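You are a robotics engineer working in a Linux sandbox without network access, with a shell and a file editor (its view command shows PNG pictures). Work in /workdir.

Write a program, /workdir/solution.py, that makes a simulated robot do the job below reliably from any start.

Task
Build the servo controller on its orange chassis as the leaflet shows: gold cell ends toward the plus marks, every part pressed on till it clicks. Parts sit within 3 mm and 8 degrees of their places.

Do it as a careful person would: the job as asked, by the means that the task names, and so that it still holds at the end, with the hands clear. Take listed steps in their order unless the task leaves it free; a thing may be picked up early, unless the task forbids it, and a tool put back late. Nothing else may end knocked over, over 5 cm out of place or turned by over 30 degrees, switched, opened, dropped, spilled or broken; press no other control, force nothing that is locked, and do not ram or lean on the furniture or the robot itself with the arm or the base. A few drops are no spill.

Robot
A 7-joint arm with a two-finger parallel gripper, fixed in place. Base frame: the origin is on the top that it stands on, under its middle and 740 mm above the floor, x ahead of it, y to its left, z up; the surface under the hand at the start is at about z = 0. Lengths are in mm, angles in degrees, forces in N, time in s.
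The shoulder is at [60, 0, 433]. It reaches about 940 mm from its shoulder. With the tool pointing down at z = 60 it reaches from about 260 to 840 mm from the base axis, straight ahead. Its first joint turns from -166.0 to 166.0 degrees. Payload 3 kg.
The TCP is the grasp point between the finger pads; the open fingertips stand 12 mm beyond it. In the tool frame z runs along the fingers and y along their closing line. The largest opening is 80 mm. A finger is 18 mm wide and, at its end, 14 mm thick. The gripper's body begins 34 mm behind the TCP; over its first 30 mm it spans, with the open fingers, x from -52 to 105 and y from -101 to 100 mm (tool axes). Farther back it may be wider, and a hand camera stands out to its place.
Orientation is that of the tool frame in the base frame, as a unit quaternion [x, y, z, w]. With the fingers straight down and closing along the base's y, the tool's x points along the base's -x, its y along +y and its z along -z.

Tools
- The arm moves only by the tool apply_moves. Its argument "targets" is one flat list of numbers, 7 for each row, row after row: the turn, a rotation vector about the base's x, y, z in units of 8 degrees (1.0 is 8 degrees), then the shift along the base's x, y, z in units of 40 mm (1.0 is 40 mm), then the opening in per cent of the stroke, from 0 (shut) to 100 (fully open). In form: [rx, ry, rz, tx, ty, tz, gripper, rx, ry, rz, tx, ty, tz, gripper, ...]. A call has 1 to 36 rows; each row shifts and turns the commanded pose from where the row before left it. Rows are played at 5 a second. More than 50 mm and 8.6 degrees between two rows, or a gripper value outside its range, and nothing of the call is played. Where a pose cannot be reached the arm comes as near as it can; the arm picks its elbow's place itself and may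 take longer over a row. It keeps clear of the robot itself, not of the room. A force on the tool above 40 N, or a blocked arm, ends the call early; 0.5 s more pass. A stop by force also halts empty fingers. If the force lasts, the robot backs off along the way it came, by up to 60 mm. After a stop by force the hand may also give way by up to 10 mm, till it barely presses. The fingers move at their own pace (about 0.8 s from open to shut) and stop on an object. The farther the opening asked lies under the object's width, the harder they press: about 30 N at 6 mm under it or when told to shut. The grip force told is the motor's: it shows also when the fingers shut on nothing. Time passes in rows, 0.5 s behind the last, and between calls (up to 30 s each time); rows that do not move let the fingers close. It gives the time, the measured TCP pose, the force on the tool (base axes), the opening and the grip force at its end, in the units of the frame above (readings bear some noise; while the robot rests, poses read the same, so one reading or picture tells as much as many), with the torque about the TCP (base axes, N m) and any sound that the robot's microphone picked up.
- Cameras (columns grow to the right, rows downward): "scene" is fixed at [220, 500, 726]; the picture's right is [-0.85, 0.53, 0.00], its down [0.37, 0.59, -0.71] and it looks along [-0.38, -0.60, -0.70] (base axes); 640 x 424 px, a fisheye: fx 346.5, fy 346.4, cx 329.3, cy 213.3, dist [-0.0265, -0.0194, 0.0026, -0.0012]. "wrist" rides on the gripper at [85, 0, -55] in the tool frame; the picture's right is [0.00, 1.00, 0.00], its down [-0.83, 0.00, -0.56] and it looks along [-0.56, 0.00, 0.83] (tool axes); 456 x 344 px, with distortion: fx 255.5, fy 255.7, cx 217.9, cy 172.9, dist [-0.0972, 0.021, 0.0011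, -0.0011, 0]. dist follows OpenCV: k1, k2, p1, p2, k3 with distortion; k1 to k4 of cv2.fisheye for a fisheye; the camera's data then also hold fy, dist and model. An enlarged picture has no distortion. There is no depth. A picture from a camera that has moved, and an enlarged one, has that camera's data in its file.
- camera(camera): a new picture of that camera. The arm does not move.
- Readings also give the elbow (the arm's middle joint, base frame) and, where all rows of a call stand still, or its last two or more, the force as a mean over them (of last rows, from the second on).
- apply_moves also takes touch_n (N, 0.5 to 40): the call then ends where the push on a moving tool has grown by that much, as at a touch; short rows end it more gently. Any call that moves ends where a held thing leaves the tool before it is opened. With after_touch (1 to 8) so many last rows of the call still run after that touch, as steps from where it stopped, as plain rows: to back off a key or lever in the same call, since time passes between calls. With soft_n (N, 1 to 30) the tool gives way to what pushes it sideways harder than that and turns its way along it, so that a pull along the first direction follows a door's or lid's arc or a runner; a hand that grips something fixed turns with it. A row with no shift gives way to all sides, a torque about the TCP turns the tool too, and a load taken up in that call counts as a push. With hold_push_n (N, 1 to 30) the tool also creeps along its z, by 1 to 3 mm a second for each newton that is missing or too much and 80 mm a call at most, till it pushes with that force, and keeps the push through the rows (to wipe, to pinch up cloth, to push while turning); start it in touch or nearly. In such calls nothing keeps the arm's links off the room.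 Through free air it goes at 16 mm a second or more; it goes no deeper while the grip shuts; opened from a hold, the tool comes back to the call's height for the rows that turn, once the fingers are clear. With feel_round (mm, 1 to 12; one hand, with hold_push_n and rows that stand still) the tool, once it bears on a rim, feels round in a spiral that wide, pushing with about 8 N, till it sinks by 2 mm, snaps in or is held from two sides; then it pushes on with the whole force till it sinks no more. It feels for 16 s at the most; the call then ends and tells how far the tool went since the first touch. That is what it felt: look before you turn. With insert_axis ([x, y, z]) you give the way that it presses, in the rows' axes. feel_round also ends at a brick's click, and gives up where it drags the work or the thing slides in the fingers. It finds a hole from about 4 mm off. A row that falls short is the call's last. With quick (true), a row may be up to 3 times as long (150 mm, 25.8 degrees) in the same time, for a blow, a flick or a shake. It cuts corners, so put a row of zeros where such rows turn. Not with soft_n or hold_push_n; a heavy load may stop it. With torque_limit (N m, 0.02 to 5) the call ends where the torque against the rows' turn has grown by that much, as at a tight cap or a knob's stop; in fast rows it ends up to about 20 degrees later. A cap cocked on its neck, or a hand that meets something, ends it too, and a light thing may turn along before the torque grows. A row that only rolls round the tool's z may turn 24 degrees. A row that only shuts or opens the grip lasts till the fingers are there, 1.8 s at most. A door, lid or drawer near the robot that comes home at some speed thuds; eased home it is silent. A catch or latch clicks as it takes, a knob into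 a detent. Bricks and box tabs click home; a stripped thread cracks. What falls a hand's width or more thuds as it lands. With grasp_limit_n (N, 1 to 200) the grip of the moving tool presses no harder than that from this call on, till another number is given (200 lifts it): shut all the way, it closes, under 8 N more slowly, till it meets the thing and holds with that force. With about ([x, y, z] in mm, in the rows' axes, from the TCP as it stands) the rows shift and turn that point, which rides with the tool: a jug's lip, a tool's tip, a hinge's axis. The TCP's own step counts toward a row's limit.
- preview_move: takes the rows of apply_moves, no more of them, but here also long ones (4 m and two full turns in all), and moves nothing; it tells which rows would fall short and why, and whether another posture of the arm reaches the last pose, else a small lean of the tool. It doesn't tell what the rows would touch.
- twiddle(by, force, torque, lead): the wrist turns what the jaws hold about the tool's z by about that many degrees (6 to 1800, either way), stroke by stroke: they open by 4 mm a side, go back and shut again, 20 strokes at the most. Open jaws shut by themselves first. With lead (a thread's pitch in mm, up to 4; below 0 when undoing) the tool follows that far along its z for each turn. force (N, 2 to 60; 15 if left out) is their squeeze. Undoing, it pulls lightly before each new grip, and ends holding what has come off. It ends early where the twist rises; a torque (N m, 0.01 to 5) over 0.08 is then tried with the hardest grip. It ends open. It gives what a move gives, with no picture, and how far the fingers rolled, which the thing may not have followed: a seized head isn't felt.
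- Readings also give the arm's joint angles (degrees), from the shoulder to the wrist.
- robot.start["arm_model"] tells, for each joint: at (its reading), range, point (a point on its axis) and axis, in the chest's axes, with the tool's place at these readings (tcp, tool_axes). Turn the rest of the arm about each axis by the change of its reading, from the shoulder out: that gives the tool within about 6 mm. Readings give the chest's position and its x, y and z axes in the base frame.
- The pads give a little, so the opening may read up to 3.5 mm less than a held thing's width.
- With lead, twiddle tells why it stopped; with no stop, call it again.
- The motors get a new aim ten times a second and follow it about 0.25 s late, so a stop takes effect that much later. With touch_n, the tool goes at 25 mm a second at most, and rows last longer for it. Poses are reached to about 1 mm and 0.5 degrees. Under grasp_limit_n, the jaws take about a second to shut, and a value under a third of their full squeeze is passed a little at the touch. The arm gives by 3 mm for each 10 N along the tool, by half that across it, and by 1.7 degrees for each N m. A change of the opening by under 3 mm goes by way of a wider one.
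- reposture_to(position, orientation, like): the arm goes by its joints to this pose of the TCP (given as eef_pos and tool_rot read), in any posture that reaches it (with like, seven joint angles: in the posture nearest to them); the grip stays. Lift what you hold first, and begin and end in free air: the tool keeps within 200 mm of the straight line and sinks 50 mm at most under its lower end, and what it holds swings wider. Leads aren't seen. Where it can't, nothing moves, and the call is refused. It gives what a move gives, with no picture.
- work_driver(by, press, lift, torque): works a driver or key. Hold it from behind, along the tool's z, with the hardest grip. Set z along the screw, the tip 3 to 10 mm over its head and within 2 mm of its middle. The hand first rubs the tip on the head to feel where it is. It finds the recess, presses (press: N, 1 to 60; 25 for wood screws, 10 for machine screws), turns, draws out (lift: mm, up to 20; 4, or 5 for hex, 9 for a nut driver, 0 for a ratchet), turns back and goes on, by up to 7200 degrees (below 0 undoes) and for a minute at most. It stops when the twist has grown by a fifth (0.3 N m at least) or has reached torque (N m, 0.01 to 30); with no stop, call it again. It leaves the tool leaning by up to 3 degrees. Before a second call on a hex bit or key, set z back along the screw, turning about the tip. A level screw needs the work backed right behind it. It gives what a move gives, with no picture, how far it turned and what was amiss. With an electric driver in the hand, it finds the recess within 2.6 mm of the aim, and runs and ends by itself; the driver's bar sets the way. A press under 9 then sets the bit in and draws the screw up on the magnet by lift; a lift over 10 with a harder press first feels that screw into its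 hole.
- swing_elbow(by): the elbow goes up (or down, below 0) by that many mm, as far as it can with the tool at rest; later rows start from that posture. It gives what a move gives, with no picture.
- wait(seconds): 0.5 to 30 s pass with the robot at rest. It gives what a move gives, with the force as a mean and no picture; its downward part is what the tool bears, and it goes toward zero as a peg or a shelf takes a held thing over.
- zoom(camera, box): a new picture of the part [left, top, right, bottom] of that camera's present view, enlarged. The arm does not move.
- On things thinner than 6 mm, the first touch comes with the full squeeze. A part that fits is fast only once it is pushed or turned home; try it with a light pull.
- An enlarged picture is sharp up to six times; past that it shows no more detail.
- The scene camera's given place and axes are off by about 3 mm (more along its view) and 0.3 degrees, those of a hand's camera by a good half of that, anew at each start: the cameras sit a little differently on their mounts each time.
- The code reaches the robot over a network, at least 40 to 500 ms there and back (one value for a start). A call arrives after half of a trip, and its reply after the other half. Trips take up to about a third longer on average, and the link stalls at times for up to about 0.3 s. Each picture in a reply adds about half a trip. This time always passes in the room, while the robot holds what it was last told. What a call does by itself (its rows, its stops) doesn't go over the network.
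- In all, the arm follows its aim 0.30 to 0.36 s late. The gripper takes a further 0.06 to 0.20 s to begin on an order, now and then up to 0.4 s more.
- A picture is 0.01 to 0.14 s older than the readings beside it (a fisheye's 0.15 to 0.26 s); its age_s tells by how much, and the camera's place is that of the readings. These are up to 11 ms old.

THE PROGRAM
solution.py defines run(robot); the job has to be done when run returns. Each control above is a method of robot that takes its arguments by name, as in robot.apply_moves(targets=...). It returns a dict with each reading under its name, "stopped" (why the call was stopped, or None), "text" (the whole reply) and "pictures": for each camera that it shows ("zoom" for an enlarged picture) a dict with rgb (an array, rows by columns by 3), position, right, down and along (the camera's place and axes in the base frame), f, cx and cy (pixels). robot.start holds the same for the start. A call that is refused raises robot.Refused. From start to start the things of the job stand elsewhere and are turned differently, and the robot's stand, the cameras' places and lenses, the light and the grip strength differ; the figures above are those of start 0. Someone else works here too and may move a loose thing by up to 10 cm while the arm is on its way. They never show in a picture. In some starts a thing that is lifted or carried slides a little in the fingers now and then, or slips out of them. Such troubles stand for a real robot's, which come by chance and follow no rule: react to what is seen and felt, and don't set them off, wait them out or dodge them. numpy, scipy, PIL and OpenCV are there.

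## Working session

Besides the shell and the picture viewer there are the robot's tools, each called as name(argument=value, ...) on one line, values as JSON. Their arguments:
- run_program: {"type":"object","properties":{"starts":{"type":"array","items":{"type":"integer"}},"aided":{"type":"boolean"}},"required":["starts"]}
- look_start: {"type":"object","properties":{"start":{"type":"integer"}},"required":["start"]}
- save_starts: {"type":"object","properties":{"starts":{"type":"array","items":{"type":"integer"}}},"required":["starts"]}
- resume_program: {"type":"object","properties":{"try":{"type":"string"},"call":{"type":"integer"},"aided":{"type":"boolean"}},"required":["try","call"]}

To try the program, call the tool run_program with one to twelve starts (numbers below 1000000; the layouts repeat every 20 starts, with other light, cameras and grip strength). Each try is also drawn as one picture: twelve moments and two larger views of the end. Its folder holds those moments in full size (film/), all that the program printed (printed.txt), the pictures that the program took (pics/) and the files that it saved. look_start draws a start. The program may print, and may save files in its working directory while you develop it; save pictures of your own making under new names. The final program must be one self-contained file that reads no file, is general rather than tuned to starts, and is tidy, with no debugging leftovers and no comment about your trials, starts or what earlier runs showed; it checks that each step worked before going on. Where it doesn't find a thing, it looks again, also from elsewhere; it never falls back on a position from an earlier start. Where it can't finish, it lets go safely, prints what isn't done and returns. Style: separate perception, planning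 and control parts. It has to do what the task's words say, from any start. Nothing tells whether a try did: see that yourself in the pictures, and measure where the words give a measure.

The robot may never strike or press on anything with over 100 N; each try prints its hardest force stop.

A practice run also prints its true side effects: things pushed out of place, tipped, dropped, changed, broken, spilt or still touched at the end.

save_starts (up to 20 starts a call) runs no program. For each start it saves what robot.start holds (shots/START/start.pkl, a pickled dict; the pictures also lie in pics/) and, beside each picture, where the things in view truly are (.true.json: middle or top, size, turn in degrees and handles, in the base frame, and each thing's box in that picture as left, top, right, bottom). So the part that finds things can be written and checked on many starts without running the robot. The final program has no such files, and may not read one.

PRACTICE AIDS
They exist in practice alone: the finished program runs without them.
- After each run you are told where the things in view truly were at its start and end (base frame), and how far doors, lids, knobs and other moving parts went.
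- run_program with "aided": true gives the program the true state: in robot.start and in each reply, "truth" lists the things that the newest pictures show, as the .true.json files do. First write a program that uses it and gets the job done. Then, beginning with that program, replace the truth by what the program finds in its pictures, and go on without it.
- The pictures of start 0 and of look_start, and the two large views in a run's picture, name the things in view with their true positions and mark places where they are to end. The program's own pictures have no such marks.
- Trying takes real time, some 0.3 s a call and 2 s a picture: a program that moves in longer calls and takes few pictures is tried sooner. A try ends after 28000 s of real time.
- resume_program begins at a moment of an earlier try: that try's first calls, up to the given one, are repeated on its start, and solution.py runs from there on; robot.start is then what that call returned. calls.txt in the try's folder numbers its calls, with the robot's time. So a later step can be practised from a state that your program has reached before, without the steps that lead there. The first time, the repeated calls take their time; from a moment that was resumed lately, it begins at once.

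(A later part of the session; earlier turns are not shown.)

```bash
cd /workdir; cat src/b_kit.py; ls runs | tail -20; tail -40 runs/045_start75/log.txt | cut -c1-220
```

```text
PLATE_TOP, BOARD_TOP, HOOD_TOP, REST_TOP, FOOT = 23.0, 9.0, 40.0, 4.0, 6.0
BOARD_Y, SHAFT_X = 24.0, 67.0
HOLDER_X, HOLDER_Y, HOLDER_TOP, CELL_BED = 52.0, -32.0, 39.5, 26.5
PLUS_X, PLUS_Y = 26.0, -50.0
SOCKETS = {'display module': (-60, 25, 29), 'driver module': (-29, 20, 31), 'relay': (-3, 17.7, 21.8),
           'fuse': (19, 12.4, 21.8), 'terminal block': (41.3, 15.3, 24.3)}
ALONG_X = pose((0, 0, 9), pitch=90)


def holder(x):
    return ([block(x + s * 34.8, HOLDER_Y, 2.4, 20, PLATE_TOP, HOLDER_TOP, DARK, True) for s in (1, -1)]
            + [block(x + s * 22, HOLDER_Y + t * 11.1, 5.5, 2.5, PLATE_TOP, 36.4, DARK, True)
               for s in (1, -1) for t in (1, -1)]
            + [block(x, HOLDER_Y, 67, 12, PLATE_TOP, CELL_BED, DARK)])


CHASSIS = Shape(ORANGE, 360, 5, [
    block(0, -3.6, 240, 155, 0, 18.4, GREY), block(0, 0, 204, 124, 20, PLATE_TOP, ORANGE),
    *holder(-HOLDER_X), *holder(HOLDER_X), rod(0, HOLDER_Y, 17.5, PLATE_TOP, 28.3, DARK | ORANGE, True)])
BOARD = Shape(GREEN, 360, 4, [
    block(0, 0, 159.6, 55.6, 0, 8, GREY), block(0, 0, 158.8, 54.8, 8, BOARD_TOP, GREEN),
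    block(SHAFT_X, 0, 12, 12, BOARD_TOP, 18, GREY), rod(SHAFT_X, 0, 6, 18, 51, GREY | WOOD | GREEN, True),
    *[wall for x, length, width in SOCKETS.values() for wall in socket(x, length, width, BOARD_TOP, 14)]],
    handle=slice(2))
DISPLAY = Shape(DARK, 180, 2, [
    block(0, 0, 20, 24, 0, FOOT, DARK), block(0, 0, 26, 29.6, FOOT, 7.6, BLUE | DARK, True),
    block(0, 0, 25, 27.8, 7.6, 16.4, GREY | WOOD), block(0, 0, 22, 24, 16.6, 16.7, DARK)])
DRIVER = Shape(RED, 180, 2, [
    block(0, 0, 15, 26, 0, FOOT, DARK), block(0, 0, 20, 31.8, FOOT, 7.6, RED),
    *[block(0, s * 13.6, 10, 2.6, 7.6, 9.8, DARK, True) for s in (1, -1)],
    block(0, 0, 13.4, 22, 7.6, 20.8, GREY | WOOD)])
RELAY = Shape(BLUE, 180, 1.5, [block(0, 0, 13, 17, 0, FOOT, DARK), block(0, 0, 15, 19, FOOT, 21, BLUE)])
FUSE = Shape(YELLOW, 180, 1.5, [block(0, 0, 7.5, 17, 0, FOOT, DARK), block(0, 0, 9, 19.8, FOOT, 19, YELLOW)])
TERMINAL = Shape(LIME, 180, 1.5, [
    block(0, 0, 10.6, 19.6, 0, FOOT, DARK), block(0, 0, 12.8, 21.8, FOOT, 19, LIME),
    *[rod(0, y, 3.6, 19.2, 19.4, GREY | GREEN, True) for y in (-7.5, -2.5, 2.5, 7.5)]])
BUZZER = Shape(DARK, 0, 1.5, [
    rod(0, 0, 11.5, 0, FOOT, DARK), rod(0, 0, 15.9, FOOT, 17.8, DARK), rod(0, 0, 3, 18, 18.1, GREY, True)])
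KNOB = Shape(DARK, 0, 1.5, [rod(0, 0, 17.9, 0, 15.6, DARK), rod(0, 0, 13.2, 16.7, 16.8, LIGHT | WOOD)])
CELL = Shape(PURPLE, 360, 2, [
    rod(0, 0, 18, -31.8, 20.6, PURPLE, frame=ALONG_X), rod(0, 0, 18, 20.6, 31.6, YELLOW | ORANGE, frame=ALONG_X)])
HOOD = Shape(ORANGE, 360, 5, [
    block(0, 0, 204, 124, 0, HOOD_TOP, ORANGE), block(0, -5, 53, 14, HOOD_TOP, 58, ORANGE, True),
    block(-13, 25, 130, 38, HOOD_TOP, 40.1, ~0), block(0, -41.8, 76, 12.6, HOOD_TOP, 40.1, GREY),
    rod(SHAFT_X, BOARD_Y, 9.2, HOOD_TOP, 40.1, ~0, True)], handle=slice(1, 2))
CELL_REST = Shape(GREY, 180, 4, [
    block(0, 0, 56, 84, 0, REST_TOP, GREY | PURPLE),
    *[block(x, y, 6, 2.5, REST_TOP, 13.5, GREY | PURPLE, True) for x in (-22, 22) for y in (-35, -13, 13, 35)]])

# The leaflet's frame lies in the middle of its front edge; the sheet leans back from there.
LEAFLET_WIDTH = 420.0
LEAFLET = Boxes.spanning((-216, 216, -5, 95, 0, 300)).at(pose(roll=-27))


@dataclass(eq=False)
class Part:
    """A part of the kit.

    It is held with the fingertips at its tip, or aside from there along its x axis, closing along its y axis turned by
    across. On its way in it meets less than the drag, in N. It is let go at the drop above its seat and then pressed
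    on at one of its tops. Its place is where it lies now, or None while that is not known.
    """
    name: str
    shape: Shape
    seat: np.ndarray = None
    tip: tuple = None
    width: float = None
    tops: list = None
    drag: float = 2.4
    drop: float = 2.5
    across: float = 0.0
    asides: tuple = (0,)
    place: np.ndarray = None
    last_seen: np.ndarray = None
    fitted: bool = False


def kit():
    """The parts, in the leaflet's order."""
    def module(name, shape, tip, width):
        seat = pose((SOCKETS[name][0], BOARD_Y, PLATE_TOP + BOARD_TOP + 1))
        return Part(name, shape, seat, (0, 0, tip), width, [(0, 0, shape.size[2])])

    def cell(name, x):
        seat = pose((x, HOLDER_Y, CELL_BED + 1.5))
        return Part(name, CELL, seat, (0.6, 0, 8.5), 65, [(0, 0, 18)], drag=7, drop=6.5, across=90)

    return [Part('main board', BOARD, pose((0, BOARD_Y, PLATE_TOP)), (0, 0, 2), 56,
                 [(8, 23, BOARD_TOP), (SHAFT_X, 0, 51)], drag=5, asides=(0, 14, -14, 45, -45, 54, -54)),
            module('display module', DISPLAY, 9, 28), module('driver module', DRIVER, 11, 22),
            module('relay', RELAY, 8, 19), module('fuse', FUSE, 8, 20), module('terminal block', TERMINAL, 8, 22),
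            Part('buzzer', BUZZER, pose((0, HOLDER_Y, PLATE_TOP)), (0, 0, 7.1), 16, [(0, 0, 18)], drag=5, drop=4.7),
            cell('first cell', -HOLDER_X), cell('second cell', HOLDER_X),
            Part('hood', HOOD, pose((0, 0, PLATE_TOP)), (0, -5, 42.5), 14, [(0, -5, 58)], drag=5),
            Part('knob', KNOB, pose((SHAFT_X, BOARD_Y, 65)), (0, 0, 4), 18, [(0, 0, 16.8)], drop=6.5)]
043_start76
043_start77
043_start78
043_start79
044_start80
044_start81
044_start82
044_start83
044_start84
044_start85
044_start86
044_start87
044_start88
044_start89
045_start75
045_start88
045_start90
045_start91
045_start92
045_start93
[172]   z [0.1 0.  0.2] 0.86
[174]   shut 13.7 [ 0.2 -0.6  0.2] [-1.2 -0.2  0. ] [ 0.1  0.  -0.1] 0.7 T[1.4 0.2 0.1] yaw 0.0 tilt 0 in tool [-1.3 -5.  55. ] -0.0
[174]     call 777 None the held thing left the tool; the commanded pose is now the measured one [ 0.1 -0.2 -0.1]
[174] PRINT Trouble with the hood: the arm was stopped: the held thing left the tool; the commanded pose is now the measured one.
[174] PRINT The hood is no longer in the fingers.
[175] TRUTH []
[176]   seek hood [(0.8, array([ 504., -519.,   29.])), (0.75, array([ 396., -518.,   29.])), (0.73, array([ 444., -522.,   29.]))]
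[184]   inspect 0.93 [ 444.2 -502.3   29.8] tilt 0 T[-0.2  0.3 -0.8] yaw -0.3 tilt 0 cpu 129
[186]  hover 0.92 24 29 [-25.  47. -29. 104.  35.  39. -73.] T[-0.2  0.3 -0.1] yaw -0.3 tilt 0
[188]   z [0.1 0.  0.1] 0.89
[190]   shut 13.7 [-0.   0.2  0. ] [ 0.3 -0.1 -0. ] [-0.1  0.  -0. ] 0.77 T[0.3 0.  0.1] yaw -0.5 tilt 0 in tool [-0.4  5.  54.5] 180.0
[190]     call 813 None the held thing left the tool; the commanded pose is now the measured one [-0.1 -1.  -0.5]
[190] PRINT Trouble with the hood: the arm was stopped: the held thing left the tool; the commanded pose is now the measured one.
[190] PRINT The hood is no longer in the fingers.
[191] TRUTH []
[192]   seek hood [(0.75, array([ 427., -431.,   29.])), (0.68, array([ 508., -508.,   29.])), (0.67, array([ 467., -473.,   29.]))]
[200]   inspect 0.89 [ 482.4 -454.4   30.4] tilt 0 T[ 0.6 -0.6 -1.4] yaw -0.2 tilt 0 cpu 142
[202]  hover 0.83 17 59 [ -44.   40.   -4.  110.    5.   31. -139.] T[-63.4 -15.6  -0.1] yaw 1.8 tilt 0
[204]  hover 0.92 22 29 [-38.  38. -14. 116.  18.  29. -20.] T[-0.4  0.4 -0.1] yaw 0.3 tilt 0
[206]   z [-0.1 -0.   0.1] 0.88
[208]   shut 13.6 [ 0.2 -0.5  0. ] [-0.1  0.1  0. ] [ 0.1 -0.1  0. ] 0.78 T[0.5 0.2 0.1] yaw 0.2 tilt 0 in tool [ 0.4  5.  54.4] -180.0
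[208] REFUSED 70 [-58.4  26.6  17.5 129.9  84.9   0.4 -54.6] [-77.4  15.4  48.  143.9 155.2 -27.9 -92. ] it found no way there; nothing moved 13.6
[208]  seat 14 [-67.  18.  44. 156. 128. -16. -63.] centred by [ 0. -0.  0.]
[208]   in    [-0.1  0.4 -2.5] [-0.   0.2  0.9]
[208]     call 891 snap None [-0.   0.1  1.4]
[208]    force before/after 3.1 [-0.   0.1  1.4] z 7.4
[208]   press hood [0.  0.8 0.4] [-0.   0.1  1.4] 1
[208] == knob  cpu 148 call 892
[210]  hover 0.97 17 33 [ -59.   33.  -14.  136.   50.   16. -112.] T[-0.9  0.5  0.5] yaw -0.0 tilt 0
[212]   z [-0.3  0.1  0.4] 0.93
[214]   shut 16.5 [-0.1 -0.3 -0.5] [ 0.6 -0.1 -0. ] [-0.1  0.  -0. ] 0.94 T[ 1.4  0.1 -0.6] yaw -0.0 tilt 0 in tool [-0.5 -0.  16.6] 179.9
[214]  seat 9 [-68.  22.  38. 148. 124. -19. -90.] centred by [0. 0. 0.]
[214]   in    [-1.  -0.1 -6.8] [-1.8  0.  -0.7]
[214]     call 925 pop None [-0.  -0.5 -0. ]
[214]     call 935 snap None [-0.3 -0.9  1.9]
[214]    force before/after 1.4 [-0.3 -0.9  1.9] z 8.1
[214]   press knob [-0.  -0.3  1.1] [-0.3 -0.9  1.9] 1
[214]   press hood [0.  0.6 0.2] [ 0.4  3.9 10.7] 0
[214]   press knob [-0.1 -0.3  0.6] [-0.1 -0.9  6.2] 0
[214] PRINT The servo controller is built.
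```

```bash
cd /workdir; sed -n '895,960p' runs/045_start75/calls.txt | cut -c1-260; cat dev/devlog.py
```

```text
895 1444.3 s apply_moves
896 1444.5 s camera
897 1444.8 s zoom
898 1447.5 s apply_moves
899 1447.7 s camera
900 1448.0 s zoom
901 1449.8 s apply_moves
902 1451.5 s apply_moves
903 1454.5 s apply_moves
904 1456.1 s apply_moves
905 1456.3 s camera
906 1456.7 s zoom
907 1458.2 s apply_moves
908 1459.6 s apply_moves
909 1461.6 s reposture_to
910 1463.5 s reposture_to
911 1466.7 s apply_moves
912 1468.1 s apply_moves
913 1469.6 s apply_moves
914 1471.0 s apply_moves
915 1472.5 s apply_moves
916 1473.9 s apply_moves
917 1475.4 s apply_moves
918 1476.8 s apply_moves
919 1478.3 s apply_moves
920 1479.8 s apply_moves
921 1481.3 s apply_moves
922 1482.7 s apply_moves
923 1484.2 s apply_moves
924 1485.6 s apply_moves
925 1487.3 s apply_moves
926 1488.8 s apply_moves
927 1490.2 s apply_moves
928 1491.7 s apply_moves
929 1493.6 s reposture_to
930 1496.3 s apply_moves
931 1499.5 s apply_moves
932 1501.0 s apply_moves
933 1502.5 s apply_moves
934 1503.9 s apply_moves
935 1505.4 s apply_moves
936 1506.8 s apply_moves
937 1508.9 s apply_moves
938 1510.4 s reposture_to
939 1513.1 s apply_moves
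940 1516.4 s apply_moves
941 1517.9 s apply_moves
942 1519.3 s apply_moves
943 1520.8 s apply_moves
944 1522.2 s apply_moves
945 1523.7 s apply_moves
946 1525.2 s apply_moves
947 1526.7 s apply_moves
948 1528.2 s apply_moves
949 1529.4 s apply_moves
950 1530.8 s reposture_to
951 1533.5 s apply_moves
952 1536.8 s apply_moves
953 1538.3 s apply_moves
954 1539.8 s apply_moves
955 1541.2 s apply_moves
956 1542.7 s apply_moves
957 1544.1 s apply_moves
958 1545.6 s apply_moves
959 1547.1 s apply_moves
960 1549.1 s apply_moves


import json, time, sys
np.set_printoptions(suppress=True, precision=1, linewidth=200)
KEPT = [0]
def log(*a):
    with open('log.txt', 'a') as f: builtins.print(f'[{KEPT[0]}]', *a, file=f)
import builtins
def print(*a):
    log('PRINT', *a); builtins.print(*a, flush=True)
def clock():
    return round(time.process_time())
def keep(p, arm):
    KEPT[0] += 1
    n = f'p{KEPT[0]:03d}'
    cv2.imwrite(n + '.png', np.asarray(p['rgb'])[:, :, ::-1])
    json.dump({**{k: (x.tolist() if hasattr(x, 'tolist') else x) for k, x in p.items() if k != 'rgb'}, 'cast': arm.balance.cast.tolist(), 'opening': arm.width, 'tool': arm.wide.tool.tolist(), 'mount': arm.mount.tolist()}, open(n + '.json', 'w'))
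def keep_map(B):
    import pickle
    pickle.dump({'wood': B.wood, 'chassis': B.chassis, 'places': [p.place for p in B.parts], **{k: (getattr(B, k).frames, getattr(B, k).halves) for k in ('walls', 'leaflet', 'cell_rest', 'strangers', 'scene_camera')}}, open('bench.pkl', 'wb'))
import pickle
W = [None]
class Watched:
    def __init__(self, robot, calls=0):
        self.r, self.calls, self.truth = robot, calls, None
        self.start, self.Refused = robot.start, robot.Refused
        W[0] = self
    def __getattr__(self, name):
        def call(**k):
            reply = getattr(self.r, name)(**k)
            self.calls += 1
            if reply.get('truth') and name == 'camera': self.truth = reply['truth']
            return reply
        return call
def truth(part, T, axes=None):
    t = W[0].truth
    if not t: return ''
    t = t['things'] if isinstance(t, dict) else t
    name = {'hood': 'controller hood', 'first cell': 'lithium cell', 'second cell': 'lithium cell'}.get(part.name, part.name)
    c = carry(T, part.shape.middle)
    t = sorted([x for x in t if x['name'] == name], key=lambda x: norm(np.array(x['centre']) - c))
    if not t: return 'T?'
    d = np.array(t[0]['centre']) - c
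    if axes is not None: d = d @ axes[:3, :3]
    per = part.shape.period or 1e-9
    return f"T{d} yaw {(t[0]['yaw'] - heading(T) + per / 2) % per - per / 2:.1f} tilt {t[0].get('tilt')}"
def plain(x):
    if isinstance(x, Boxes): return ('B', x.frames, x.halves)
    if isinstance(x, View): return ('V', {**vars(x), 'blurs': {}, 'screens': None})
    if isinstance(x, Part): return ('P', {k: v for k, v in vars(x).items() if k != 'shape'})
    if isinstance(x, list): return ('L', [plain(i) for i in x])
    return ('X', x)
def unplain(x):
    if x[0] == 'B': return Boxes(x[1], x[2])
    if x[0] == 'V':
        v = View.__new__(View); v.__dict__.update(x[1]); v.screens = Boxes(); v.muted = ~(v.clear > 0); return v
    if x[0] == 'P':
        p = next(p for p in kit() if p.name == x[1]['name'])
        p.place, p.fitted = x[1]['place'], x[1]['fitted']
        p.seat[:3, :3] = x[1]['seat'][:3, :3]
        return p
    if x[0] == 'L': return [unplain(i) for i in x[1]]
    return x[1]
def checkpoint(part, arm, bench):
    log(f'== {part.name}  cpu {clock()} call {W[0].calls}')
    pickle.dump({'bench': {k: plain(v) for k, v in vars(bench).items()}, 'mount': arm.mount, 'aim': arm.aim, 'opening': arm.opening, 'clicks': arm.clicks, 'biases': arm.camera_biases, 'shades': arm.balance.counts, 'kept': KEPT[0]},
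                open(f'c{W[0].calls}.pkl', 'wb'))
RESUME = None
def resumed(robot, arm, bench):
    if RESUME is None: return arm, bench
    folder, call = RESUME
    d = pickle.load(open(f'/workdir/runs/{folder}/c{call}.pkl', 'rb'))
    robot.calls = call
    for v in d['bench']['views'][1]: arm.balance.learn(v[1]['rgb'])
    arm.mount, arm.opening = d['mount'], d['opening']; KEPT[0] = d['kept']; arm.camera_biases = d['biases']
    bench.__dict__.update({k: unplain(v) for k, v in d['bench'].items()})
    return arm, bench
def keep_inspection(part, spot, bench, n):
    pickle.dump({'bench': {k: plain(v) for k, v in vars(bench).items() if k != 'views'}, 'part': part.name, 'spot': spot, 'pics': [KEPT[0] - 2 * i for i in range(n)], 'truth': W[0].truth}, open(f'i{KEPT[0]}.pkl', 'wb'))
_fit_plain = Fitter.fit
def _fit_checked(self, part):
    if part.shape is HOOD:
        b = self.bench
        if self.scout.look_at(carry(b.chassis, (0, -10, 30)), 300, heading(self.arm.tool) + 180, 0, b.room()):
            v = self.arm.zoom(carry(b.chassis, CUBE * (100, 60, 5) + (0, 0, 35)))
            xy = np.stack(np.meshgrid(np.arange(-105, 105, .5), np.arange(62, -64, -.5), 36.), -1)[:, :, 0]
            cv2.imwrite('cells.png', v.lookup(v.rgb, v.project(carry(b.chassis, xy)))[..., ::-1])
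            bad = [(p.name, truth(p, p.place)) for p in b.parts if p.fitted]
            log('CHECK', ' '.join(t.split(']')[0].replace('T[', '(') + ')' for n, t in bad))
    _fit_plain(self, part)
Fitter.fit = _fit_checked
```

```bash
cd /workdir/runs; ls 045_start75 | head -30; ls 045_start75/film; for f in 0[34]*/log.txt; do awk -v F=$f '/== knob/{k=1} k&&/pop/{print F": "$0}' $f; done | cut -c1-200; echo; grep -h -A8 "== knob" 04[2-5]*/log.txt | grep -E "  in  |touch" | cut -c1-100
```

```text
bench.pkl
c255.pkl
c302.pkl
c378.pkl
c451.pkl
c522.pkl
c610.pkl
c655.pkl
c706.pkl
c756.pkl
c83.pkl
c892.pkl
calls.txt
cells.png
film
film.png
i184.pkl
i200.pkl
i72.pkl
i88.pkl
log.txt
p001.json
p001.png
p002.json
p002.png
p003.json
p003.png
p004.json
p004.png
p005.json
00_0s.png
01_51s.png
02_87s.png
03_145s.png
04_236s.png
05_352s.png
06_542s.png
07_736s.png
08_910s.png
09_1121s.png
10_1309s.png
11_1551s.png
034_start41/log.txt: [154]     call 760 pop None [-1.1  1.1  0.4]
035_start47/log.txt: [140]     call 691 snap, pop None [-0.2 -0.   1. ]
035_start47/log.txt: [146]     call 715 pop None [-0.7  0.2  0.7]
035_start47/log.txt: [152]     call 781 pop, pop, pop None [ 0.5  0.3 -0.1]
035_start47/log.txt: [158]     call 845 pop, pop None [-0.3 -0.5 -0.9]
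039_start52/log.txt: [1161]     call 2969 pop None [ 0.5 -0.2  1.5]
039_start52/log.txt: [1222] PRINT Trouble with the knob: another part has popped off.
043_start73/log.txt: [185]     call 770 snap, pop None [0.3 0.3 2.3]
045_start75/log.txt: [214]     call 925 pop None [-0.  -0.5 -0. ]

[141]   in    [ 0.3  0.4 -6.6] [-0.2 -0.   0.1]
[176]   in    [-0.2  0.4 -6.1] [-1.  -0.3 -0. ]
[147]   in    [-1.  -0.2 -6.6] [-5.4 -0.8 -1.3]
[186]   in    [-0.8  0.1 -6.3] [-0.2  0.   0.2]
[162]   in    [ 0.   0.1 -6.4] [-0.9 -0.   0.1]
[142]   in    [ 0.  -0.1 -7. ] [-0.4  0.3 -0.2]
[159]   in    [-0.4  0.  -6.2] [0.1 0.1 0.2]
[142]   in    [-0.5  0.  -6.4] [-3.   0.2 -0.9]
[153]   in    [-0.3  0.2 -6.2] [-0.6 -0.2 -0.1]
[185]   in    [-0.3 -0.1 -6.7] [-1.1 -0.3 -0.5]
[132]   in    [-0.5  0.  -6.4] [-0.7  0.2 -0.2]
[190]   touch [-1.8 -0.5 -7.7] [ 0.5  0.9 -2. ]
[190]   in    [-1.4 -0.3 -6.3] [ 0.7  0.9 -0.5]
[152]   in    [-0.6 -0.2 -6.1] [-0.2  0.2 -0.1]
[152]   in    [-0.3 -0.3 -7. ] [-0.5  0.6 -0.4]
[134]   in    [-0.5 -0.  -5.4] [-0.2 -0.1 -0. ]
[173]   touch [ 0.2 -0.2 -7.9] [-0.8  1.6 -2.8]
[173]   in    [-0.4 -0.1 -6.3] [-0.6  0.7 -0.5]
[173]   in    [-1.7 -0.2 -6.7] [-1.5 -0.1 -0.2]
[151]   in    [ 0.2  0.4 -6.1] [ 0.1 -0.2  0.1]
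[153]   in    [-1.3 -0.3 -6.3] [-1.3  0.3 -0. ]
[133]   in    [-0.3 -0.2 -6.6] [-1.1 -0.2 -0.3]
[195]   in    [ 0.7  0.1 -6.1] [ 0.  -0.2 -0.3]
[161]   in    [-0.1  0.3 -6.9] [0.  0.3 0.3]
[214]   in    [-1.  -0.1 -6.8] [-1.8  0.  -0.7]
[201]   in    [-1.  -0.2 -6.1] [-2.4 -0.1 -1.5]
[163]   in    [-0.5  0.2 -6.9] [-1.6 -0.7 -1. ]
[140]   in    [-0.2  0.1 -6.8] [-0.4  0.1 -0.3]
[161]   in    [-0.2  0.7 -6.6] [-0.6 -3.4 -1. ]
[177]   in    [ 0.4 -0.1 -6. ] [-0.6  0.1 -0.1]
```

```bash
cd /workdir/runs; for f in 04[2-5]*/log.txt; do awk '/== knob/{k=1} k&&/hover|  z |shut|  in  /{print}' $f | sed -e 's/\[ *-*[0-9]*\. .*\. *\] T/T/' | tr '\n' ' ' | sed -e 's/  */ /g' | cut -c1-330; echo; done
```

```text
[137] hover 0.91 35 33 T[-0.9 -0.4 0.6] yaw -0.0 tilt 0 [139] z [-0.3 0.1 0.6] 0.9 [141] shut 17.1 [-0.1 -0.5 0. ] [-0.2 0.1 -0. ] [-0. 0. -0.] 0.91 T[ 0.6 0.3 -0.5] yaw -0.0 tilt 0 in tool [-0.1 0. 16.7] 112.6 [141] in [ 0.3 0.4 -6.6] [-0.2 -0. 0.1] 

[172] hover 0.92 23 33 T[-1.6 0.4 0.9] yaw 0.0 tilt 0 [174] z [-0. -0.4 0.7] 0.92 [176] shut 17.2 [-0.1 0.3 -0.6] [-0.3 0.1 -0. ] [0. 0. 0.] 0.93 T[ 0.3 -0.2 -0.9] yaw 0.0 tilt 0 in tool [ 0.1 0. 15.5] -112.6 [176] in [-0.2 0.4 -6.1] [-1. -0.3 -0. ] 

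[143] hover 0.91 20 33 T[-0.5 0.2 0.6] yaw 0.0 tilt 0 [145] z [0.2 0.1 0.2] 0.93 [147] shut 17.1 [-0.2 -0.5 -0.4] [-0.8 0. -0. ] [-0. 0. 0.] 0.81 T[ 0.7 0.4 -0.6] yaw 0.0 tilt 0 in tool [-0.4 0. 16.8] -0.2 [147] in [-1. -0.2 -6.6] [-5.4 -0.8 -1.3] 

[182] hover 0.93 32 33 T[-0.4 0.3 0.5] yaw -0.0 tilt 0 [184] z [-0. -0.4 -0.4] 0.92 [186] shut 16.6 [ 0.7 -0.5 -0.1] [-0.2 -0.2 -0. ] [-0. -0. -0.] 0.69 T[ 0.2 0.2 -0.6] yaw -0.0 tilt 0 in tool [ 0.5 -0. 17.6] 45.5 [186] in [-0.8 0.1 -6.3] [-0.2 0. 0.2] 

[158] hover 0.93 17 33 T[-0.1 -0.1 0.5] yaw -0.0 tilt 0 [160] z [-0. 0.3 0.5] 0.94 [162] shut 16.5 [-0.2 0.7 0.3] [-0.2 0.2 -0. ] [-0. 0. -0.] 0.94 T[-0. 0.4 -0.5] yaw 0.0 tilt 0 in tool [-0.3 -0. 16.2] 157.7 [162] in [ 0. 0.1 -6.4] [-0.9 -0. 0.1] 

[138] hover 0.92 17 33 T[0.9 1. 0.1] yaw -0.0 tilt 0 [140] z [-0.2 -0.1 0.1] 0.92 [142] shut 17.3 [-0.1 -0.2 -0.1] [ 0.3 -0. 0. ] [-0. 0. -0.] 0.98 T[ 0.1 0.1 -0.1] yaw 0.0 tilt 0 in tool [-0.1 -0. 15.8] 157.6 [142] in [ 0. -0.1 -7. ] [-0.4 0.3 -0.2] 

[155] hover 0.91 10 33 T[-0.8 0.1 0.4] yaw 0.0 tilt 0 [157] z [-0.2 0.2 0.3] 0.94 [159] shut 16.9 [-0.4 0.4 0. ] [ 0.5 -0.1 0. ] [ 0.1 0. -0. ] 0.96 T[ 0.2 0.6 -0.4] yaw -0.0 tilt 0 in tool [-0.9 0. 16.2] 179.9 [159] in [-0.4 0. -6.2] [0.1 0.1 0.2] 

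[138] hover 0.9 13 33 T[-0.4 0.2 0.8] yaw -0.0 tilt 0 [140] z [0.2 0.3 0.7] 0.94 [142] shut 16.7 [-0.1 0.4 0.3] [-0.3 -0.4 0. ] [ 0. 0. -0.] 0.96 T[ 1.3 0.3 -0.8] yaw -0.0 tilt 0 in tool [-1. -0. 16.5] 90.1 [142] in [-0.5 0. -6.4] [-3. 0.2 -0.9] 

[149] hover 0.92 13 33 T[ 0.6 -1. 0.6] yaw 0.0 tilt 0 [151] z [-0.5 0. 0.8] 0.92 [153] shut 17.5 [ 0.5 -0.5 0. ] [0.5 0.1 0. ] [0. 0. 0.] 0.9 T[ 0.5 -0. -0.6] yaw 0.0 tilt 0 in tool [-0.1 -0. 16. ] -179.9 [153] in [-0.3 0.2 -6.2] [-0.6 -0.2 -0.1] 

[181] hover 0.92 8 33 T[-0.5 0.4 0.6] yaw -0.0 tilt 0 [183] z [ 0.3 -0.1 0.6] 0.93 [185] shut 17.4 [ 0.5 -0.4 0.2] [-0.1 0.2 -0. ] [ 0. -0. 0.] 0.88 T[ 0.4 -0.2 -0.6] yaw -0.0 tilt 0 in tool [-0.8 0. 16.4] -22.3 [185] in [-0.3 -0.1 -6.7] [-1.1 -0.3 -0.5] 

[128] hover 0.91 12 33 T[-0.1 0.6 0.6] yaw -0.0 tilt 0 [130] z [-0.1 -0.4 0.5] 0.92 [132] shut 16.7 [-0.1 -0.1 0.2] [ 0.4 -0.1 0. ] [ 0. 0. -0.] 0.95 T[ 1.2 0.1 -0.6] yaw 0.0 tilt 0 in tool [-0.5 0. 16.2] -157.7 [132] in [-0.5 0. -6.4] [-0.7 0.2 -0.2] 


[186] hover 0.88 56 33 T[-1.7 0.8 0.8] yaw 0.0 tilt 0 [188] z [-0.2 0.3 -0.4] 0.89 [190] shut 16.6 [ 0.3 -0.4 0.1] [-0.2 0.2 0. ] [0. 0. 0.] 0.99 T[-0. -0.2 -0.8] yaw 0.0 tilt 0 in tool [ 0.6 0. 17.4] -90.0 [190] in [-1.4 -0.3 -6.3] [ 0.7 0.9 -0.5] 

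[148] hover 0.91 20 33 T[-0.4 -0.2 0.6] yaw -0.0 tilt 0 [150] z [ 0. -0.1 -0. ] 0.91 [152] shut 16.7 [-0.2 -0.1 -0.2] [ 0.1 0.2 -0. ] [0.1 0.1 0. ] 0.79 T[ 0.8 0. -0.6] yaw -0.0 tilt 0 in tool [-0.2 0. 15.6] -135.0 [152] in [-0.6 -0.2 -6.1] [-0.2 0.2 -0.1] 

[148] hover 0.91 7 33 T[-0.1 -0.1 0.4] yaw -0.0 tilt 0 [150] z [0.2 0. 0.1] 0.89 [152] shut 16.9 [-0.2 0.7 -0.3] [-0.1 -0.5 0. ] [ 0. 0.1 -0. ] 0.92 T[ 0.3 0.1 -0.4] yaw 0.0 tilt 0 in tool [-1.1 0. 16.2] 67.4 [152] in [-0.3 -0.3 -7. ] [-0.5 0.6 -0.4] 

[130] hover 0.9 11 33 T[-0.7 -1. 0.8] yaw -0.0 tilt 0 [132] z [-0.1 0.1 -0.2] 0.91 [134] shut 17.0 [ 0.4 0.4 -0. ] [ 0.1 0.5 -0. ] [-0. -0. -0.] 0.92 T[ 1.2 0. -0.8] yaw 0.0 tilt 0 in tool [ 0. 0. 15.9] -89.8 [134] in [-0.5 -0. -5.4] [-0.2 -0.1 -0. ] 

[169] hover 0.87 17 33 T[-0.8 1.1 0.5] yaw 0.0 tilt 0 [171] z [-0.1 -0. 0.1] 0.86 [173] shut 17.1 [-0.2 0.5 0.1] [ 0.1 0.3 -0. ] [ 0. -0.1 0. ] 0.91 T[ 0.1 -0.5 -0.5] yaw 0.0 tilt 0 in tool [ 0.2 -0. 16.1] -90.1 [173] in [-0.4 -0.1 -6.3] [-0.6 0.7 -0.5] 

[169] hover 0.81 29 33 T[-0.6 -0.7 0.4] yaw 0.0 tilt 0 [171] z [-0.2 0.1 -0. ] 0.83 [173] shut 16.9 [ 0.4 0. -0.5] [-0.6 0.4 -0. ] [-0. 0. 0.] 0.86 T[ 0.9 0.5 -0.6] yaw 0.0 tilt 0 in tool [-0.1 0. 17.2] -45.5 [173] in [-1.7 -0.2 -6.7] [-1.5 -0.1 -0.2] 

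[198] hover 0.88 41 33 T[-1.1 0.1 -0.1] yaw 0.0 tilt 0 [200] z [-0.3 0. 0.6] 0.04 [202] hover 0.0 33 33 T[93.4 26.2 -0.1] yaw -0.0 tilt 0 [213] hover 0.93 26 33 T[ 0. -0.2 -0.1] yaw 0.0 tilt 0 [215] z [-0.4 -0. 0.6] 0.91 [217] shut 17.1 [ 0.1 -0.7 -0.2] [ 1. -0.1 0. ] [ 0. -0. -0.] 0.78 T[ 1.4 -0.4 0.1] yaw -0.0 tilt 0 in tool [

[146] hover 0.84 40 33 T[ 0.7 -0.1 0.4] yaw 0.0 tilt 0 [148] z [-0.3 -0.3 0.3] 0.79 [150] shut 17.1 [ 0.3 -0.4 -0.1] [ 1.7 4.2 -0. ] [0. 0. 0.] 0.49 T[ 4.2 -0.2 -2.4] yaw 0.0 tilt 0 in tool [-1.7 -0. 19.4] -107.7 [152] hover 0.9 20 33 T[-4. -4. 0.6] yaw 0.0 tilt 0 [154] z [-0.1 -0.2 0.4] 0.81 [156] shut 17.5 [-0.9 -0. -0.6] [ 0.

[147] hover 0.91 23 33 T[-0.9 1. 0.2] yaw -0.0 tilt 0 [149] z [ 0.3 0.3 -0.9] 0.77 [151] shut 16.8 [ 0.1 0.6 -0.1] [0.2 0.7 0. ] [-0. -0. -0.] 0.93 T[ 0.1 0.3 -0.2] yaw 0.0 tilt 0 in tool [-0.2 0. 15.8] -112.6 [151] in [ 0.2 0.4 -6.1] [ 0.1 -0.2 0.1] 

[149] hover 0.8 39 33 T[-0.1 0.6 0.1] yaw 0.0 tilt 0 [151] z [ 0.2 -0.1 0.3] 0.57 [153] shut 16.6 [-0.9 0. 0.3] [-0.6 -0. 0. ] [ 0. -0. 0.] 0.58 T[ 0.8 -0.4 -0.2] yaw -0.0 tilt 0 in tool [ 1.4 0. 17.6] 0.2 [153] in [-1.3 -0.3 -6.3] [-1.3 0.3 -0. ] 

[129] hover 0.89 10 33 T[-0.4 -0. 0.7] yaw -0.0 tilt 0 [131] z [ 0.4 -0.2 0.7] 0.91 [133] shut 16.9 [ 0.2 -0.3 0.1] [-0.1 0.2 -0. ] [ 0. -0. -0.] 0.84 T[ 0.2 0.1 -0.7] yaw -0.0 tilt 0 in tool [-0.4 -0. 16. ] -22.7 [133] in [-0.3 -0.2 -6.6] [-1.1 -0.2 -0.3] 

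[191] hover 0.85 41 33 T[-0.3 -0.2 0.6] yaw -0.0 tilt 0 [193] z [-0.1 -0.1 0.3] 0.87 [195] shut 17.3 [-0.2 -0.7 -0.4] [ 0.1 0.3 -0. ] [-0. -0.1 -0. ] 0.85 T[ 0.3 -0.4 -0.6] yaw 0.0 tilt 0 in tool [-2.3 -0. 17.2] -112.2 [195] in [ 0.7 0.1 -6.1] [ 0. -0.2 -0.3] 


[157] hover 0.9 17 33 T[1.1 1. 0.3] yaw -0.0 tilt 0 [159] z [-0.2 0. 0.6] 0.89 [161] shut 17.1 [ 0. 0.2 -0.1] [ 0.2 0.1 -0. ] [-0. 0. 0.] 0.95 T[ 0.3 -0.4 -0.3] yaw 0.0 tilt 0 in tool [-0.2 -0. 15.8] 157.7 [161] in [-0.1 0.3 -6.9] [0. 0.3 0.3] 

[210] hover 0.97 17 33 T[-0.9 0.5 0.5] yaw -0.0 tilt 0 [212] z [-0.3 0.1 0.4] 0.93 [214] shut 16.5 [-0.1 -0.3 -0.5] [ 0.6 -0.1 -0. ] [-0.1 0. -0. ] 0.94 T[ 1.4 0.1 -0.6] yaw -0.0 tilt 0 in tool [-0.5 -0. 16.6] 179.9 [214] in [-1. -0.1 -6.8] [-1.8 0. -0.7] 

[197] hover 0.96 21 33 T[-0.2 0.1 0.7] yaw -0.0 tilt 0 [199] z [-0. -0.1 0. ] 0.94 [201] shut 17.4 [ 0.6 -0.1 1.1] [ 1.8 -0. -0. ] [ 0. 0. -0.] 0.78 T[ 1.3 0.4 -0.7] yaw 0.0 tilt 0 in tool [-1.5 0. 17. ] 180.0 [201] in [-1. -0.2 -6.1] [-2.4 -0.1 -1.5] 

[159] hover 0.87 10 33 T[0.2 0.8 0.3] yaw 0.0 tilt 0 [161] z [-0.3 -0.3 1. ] 0.9 [163] shut 17.0 [-0.9 0. 0.4] [ 0.5 0.1 -0. ] [-0. -0. -0.] 0.95 T[ 1.1 -0.2 -0.3] yaw -0.0 tilt 0 in tool [-1.3 0. 16.6] 179.9 [163] in [-0.5 0.2 -6.9] [-1.6 -0.7 -1. ] 

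[136] hover 0.91 13 33 T[0.1 0.2 0.8] yaw 0.0 tilt 0 [138] z [-0. 0.4 0.7] 0.91 [140] shut 16.8 [ 0.5 0.3 -0.2] [ 0.1 -0.3 -0. ] [ 0. 0.1 -0. ] 0.94 T[ 0.3 0.6 -0.8] yaw -0.0 tilt 0 in tool [-0.6 0. 15.6] 90.2 [140] in [-0.2 0.1 -6.8] [-0.4 0.1 -0.3] 

[157] hover 0.92 14 33 T[1. 1.2 0.4] yaw -0.0 tilt 0 [159] z [-0.3 -0.1 0.5] 0.91 [161] shut 17.4 [-0.4 0.5 -0.3] [ 0.1 -0.4 0. ] [-0. -0. 0.] 0.92 T[-0.2 0.4 -0.4] yaw -0.0 tilt 0 in tool [-0.5 0. 15.7] 179.8 [161] in [-0.2 0.7 -6.6] [-0.6 -3.4 -1. ] 

[173] hover 0.9 18 33 T[ 0.1 -0.1 0.7] yaw -0.0 tilt 0 [175] z [-0. -0.1 -0.3] 0.91 [177] shut 16.7 [-0.2 -0. 0.5] [-0.5 0.2 0. ] [-0. 0. 0.] 0.94 T[ 0.3 -0.4 -0.7] yaw -0.0 tilt 0 in tool [-0.2 0. 16.3] -22.3 [177] in [ 0.4 -0.1 -6. ] [-0.6 0.1 -0.1] 
```

View /workdir/runs/045_start75/p214.png

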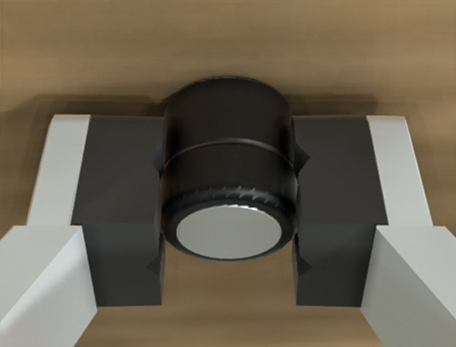

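```bash
cd /workdir/runs; grep -B8 -A8 "call 760" 034_start41/log.txt | cut -c1-200; sed -n '750,765p' 034_start41/calls.txt; grep CHECK 045_start75/log.txt; cat ../res.sh ../build.sh
```

```text
[148]    force before/after 3.6 [-0.2  0.2  4.5] z 3.4
[148]   press hood [ 0.1 -0.2  0.4] [-0.2  0.2  4.5] 10
[148] == knob  cpu 44 call 721
[150]  hover 0.77 29 33 [   5.   25.   -4.  150.   37.   15. -171.] T[-0.6 -0.4  0.6] yaw -0.0 tilt 0
[152]   z [-0.6  0.4 -0.6] 0.74
[154]   shut 17.0 [-0.  -0.9  0.4] [-0.7  0.7  0. ] [0. 0. 0.] 0.73 T[ 1.1 -0.2 -0.9] yaw 0.0 tilt 0 in tool [-0.3 -0.  18.4] -45.3
[154]  seat 14 [  97.   33.  -75.  160.   74.   43. -181.] centred by [ 0. -0.  0.]
[154]   touch [-1.1 -0.1 -9.2] [-1.2  0.1 -1.7]
[154]     call 760 pop None [-1.1  1.1  0.4]
[154]    force before/after 1.1 [-1.1  1.1  0.4] z 2.4
[154]   in    [-0.7  0.3 -4.9] [-1.6  0.1 -0.1]
[154]     call 772 snap None [ 0.5 -0.4  1.5]
[154]    force before/after 1.0 [ 0.5 -0.4  1.5] z 3.9
[154]   press knob [ 0.3 -0.2  0.9] [ 0.5 -0.4  1.5] 10
[154] PRINT The servo controller is built.
750 1242.1 s apply_moves
751 1243.7 s apply_moves
752 1244.8 s apply_moves
753 1246.5 s apply_moves
754 1248.0 s apply_moves
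755 1249.8 s apply_moves
756 1251.3 s apply_moves
757 1252.9 s apply_moves
758 1254.4 s apply_moves
759 1256.0 s apply_moves
760 1257.6 s apply_moves
761 1259.4 s apply_moves
762 1261.0 s apply_moves
763 1262.5 s apply_moves
764 1263.9 s apply_moves
765 1266.7 s reposture_to
[168] CHECK (0.  0.1 0.4) (0.  0.1 0.6) ( 0.   0.1 -0.5) (0.  0.1 0.4) (0.1 0.1 0.4) (0.1 0.4 0.2) ( 0.   0.  -0.1) ( 0.  -0.1 -0.1) ( 0.1 -0.1 -0.1)
#!/bin/bash
# res.sh folder call
printf "\nRESUME = ('$1', $2)\n" > /workdir/dev/resume.py
/workdir/build.sh ../dev/resume.py
#!/bin/bash
cd /workdir/src
F="a_geometry.py b_shapes.py b_kit.py c_vision.py c_search.py c_world.py d_arm.py e_plan.py f_control.py g_job.py"
if [ "$1" = final ]; then cat $F | grep -v '# DEV$' | sed 's/  # FINAL$//' > ../solution.py; else cat $F ../dev/devlog.py $1 | grep -v '# FINAL$' > ../solution.py; fi
python -m py_compile ../solution.py
```

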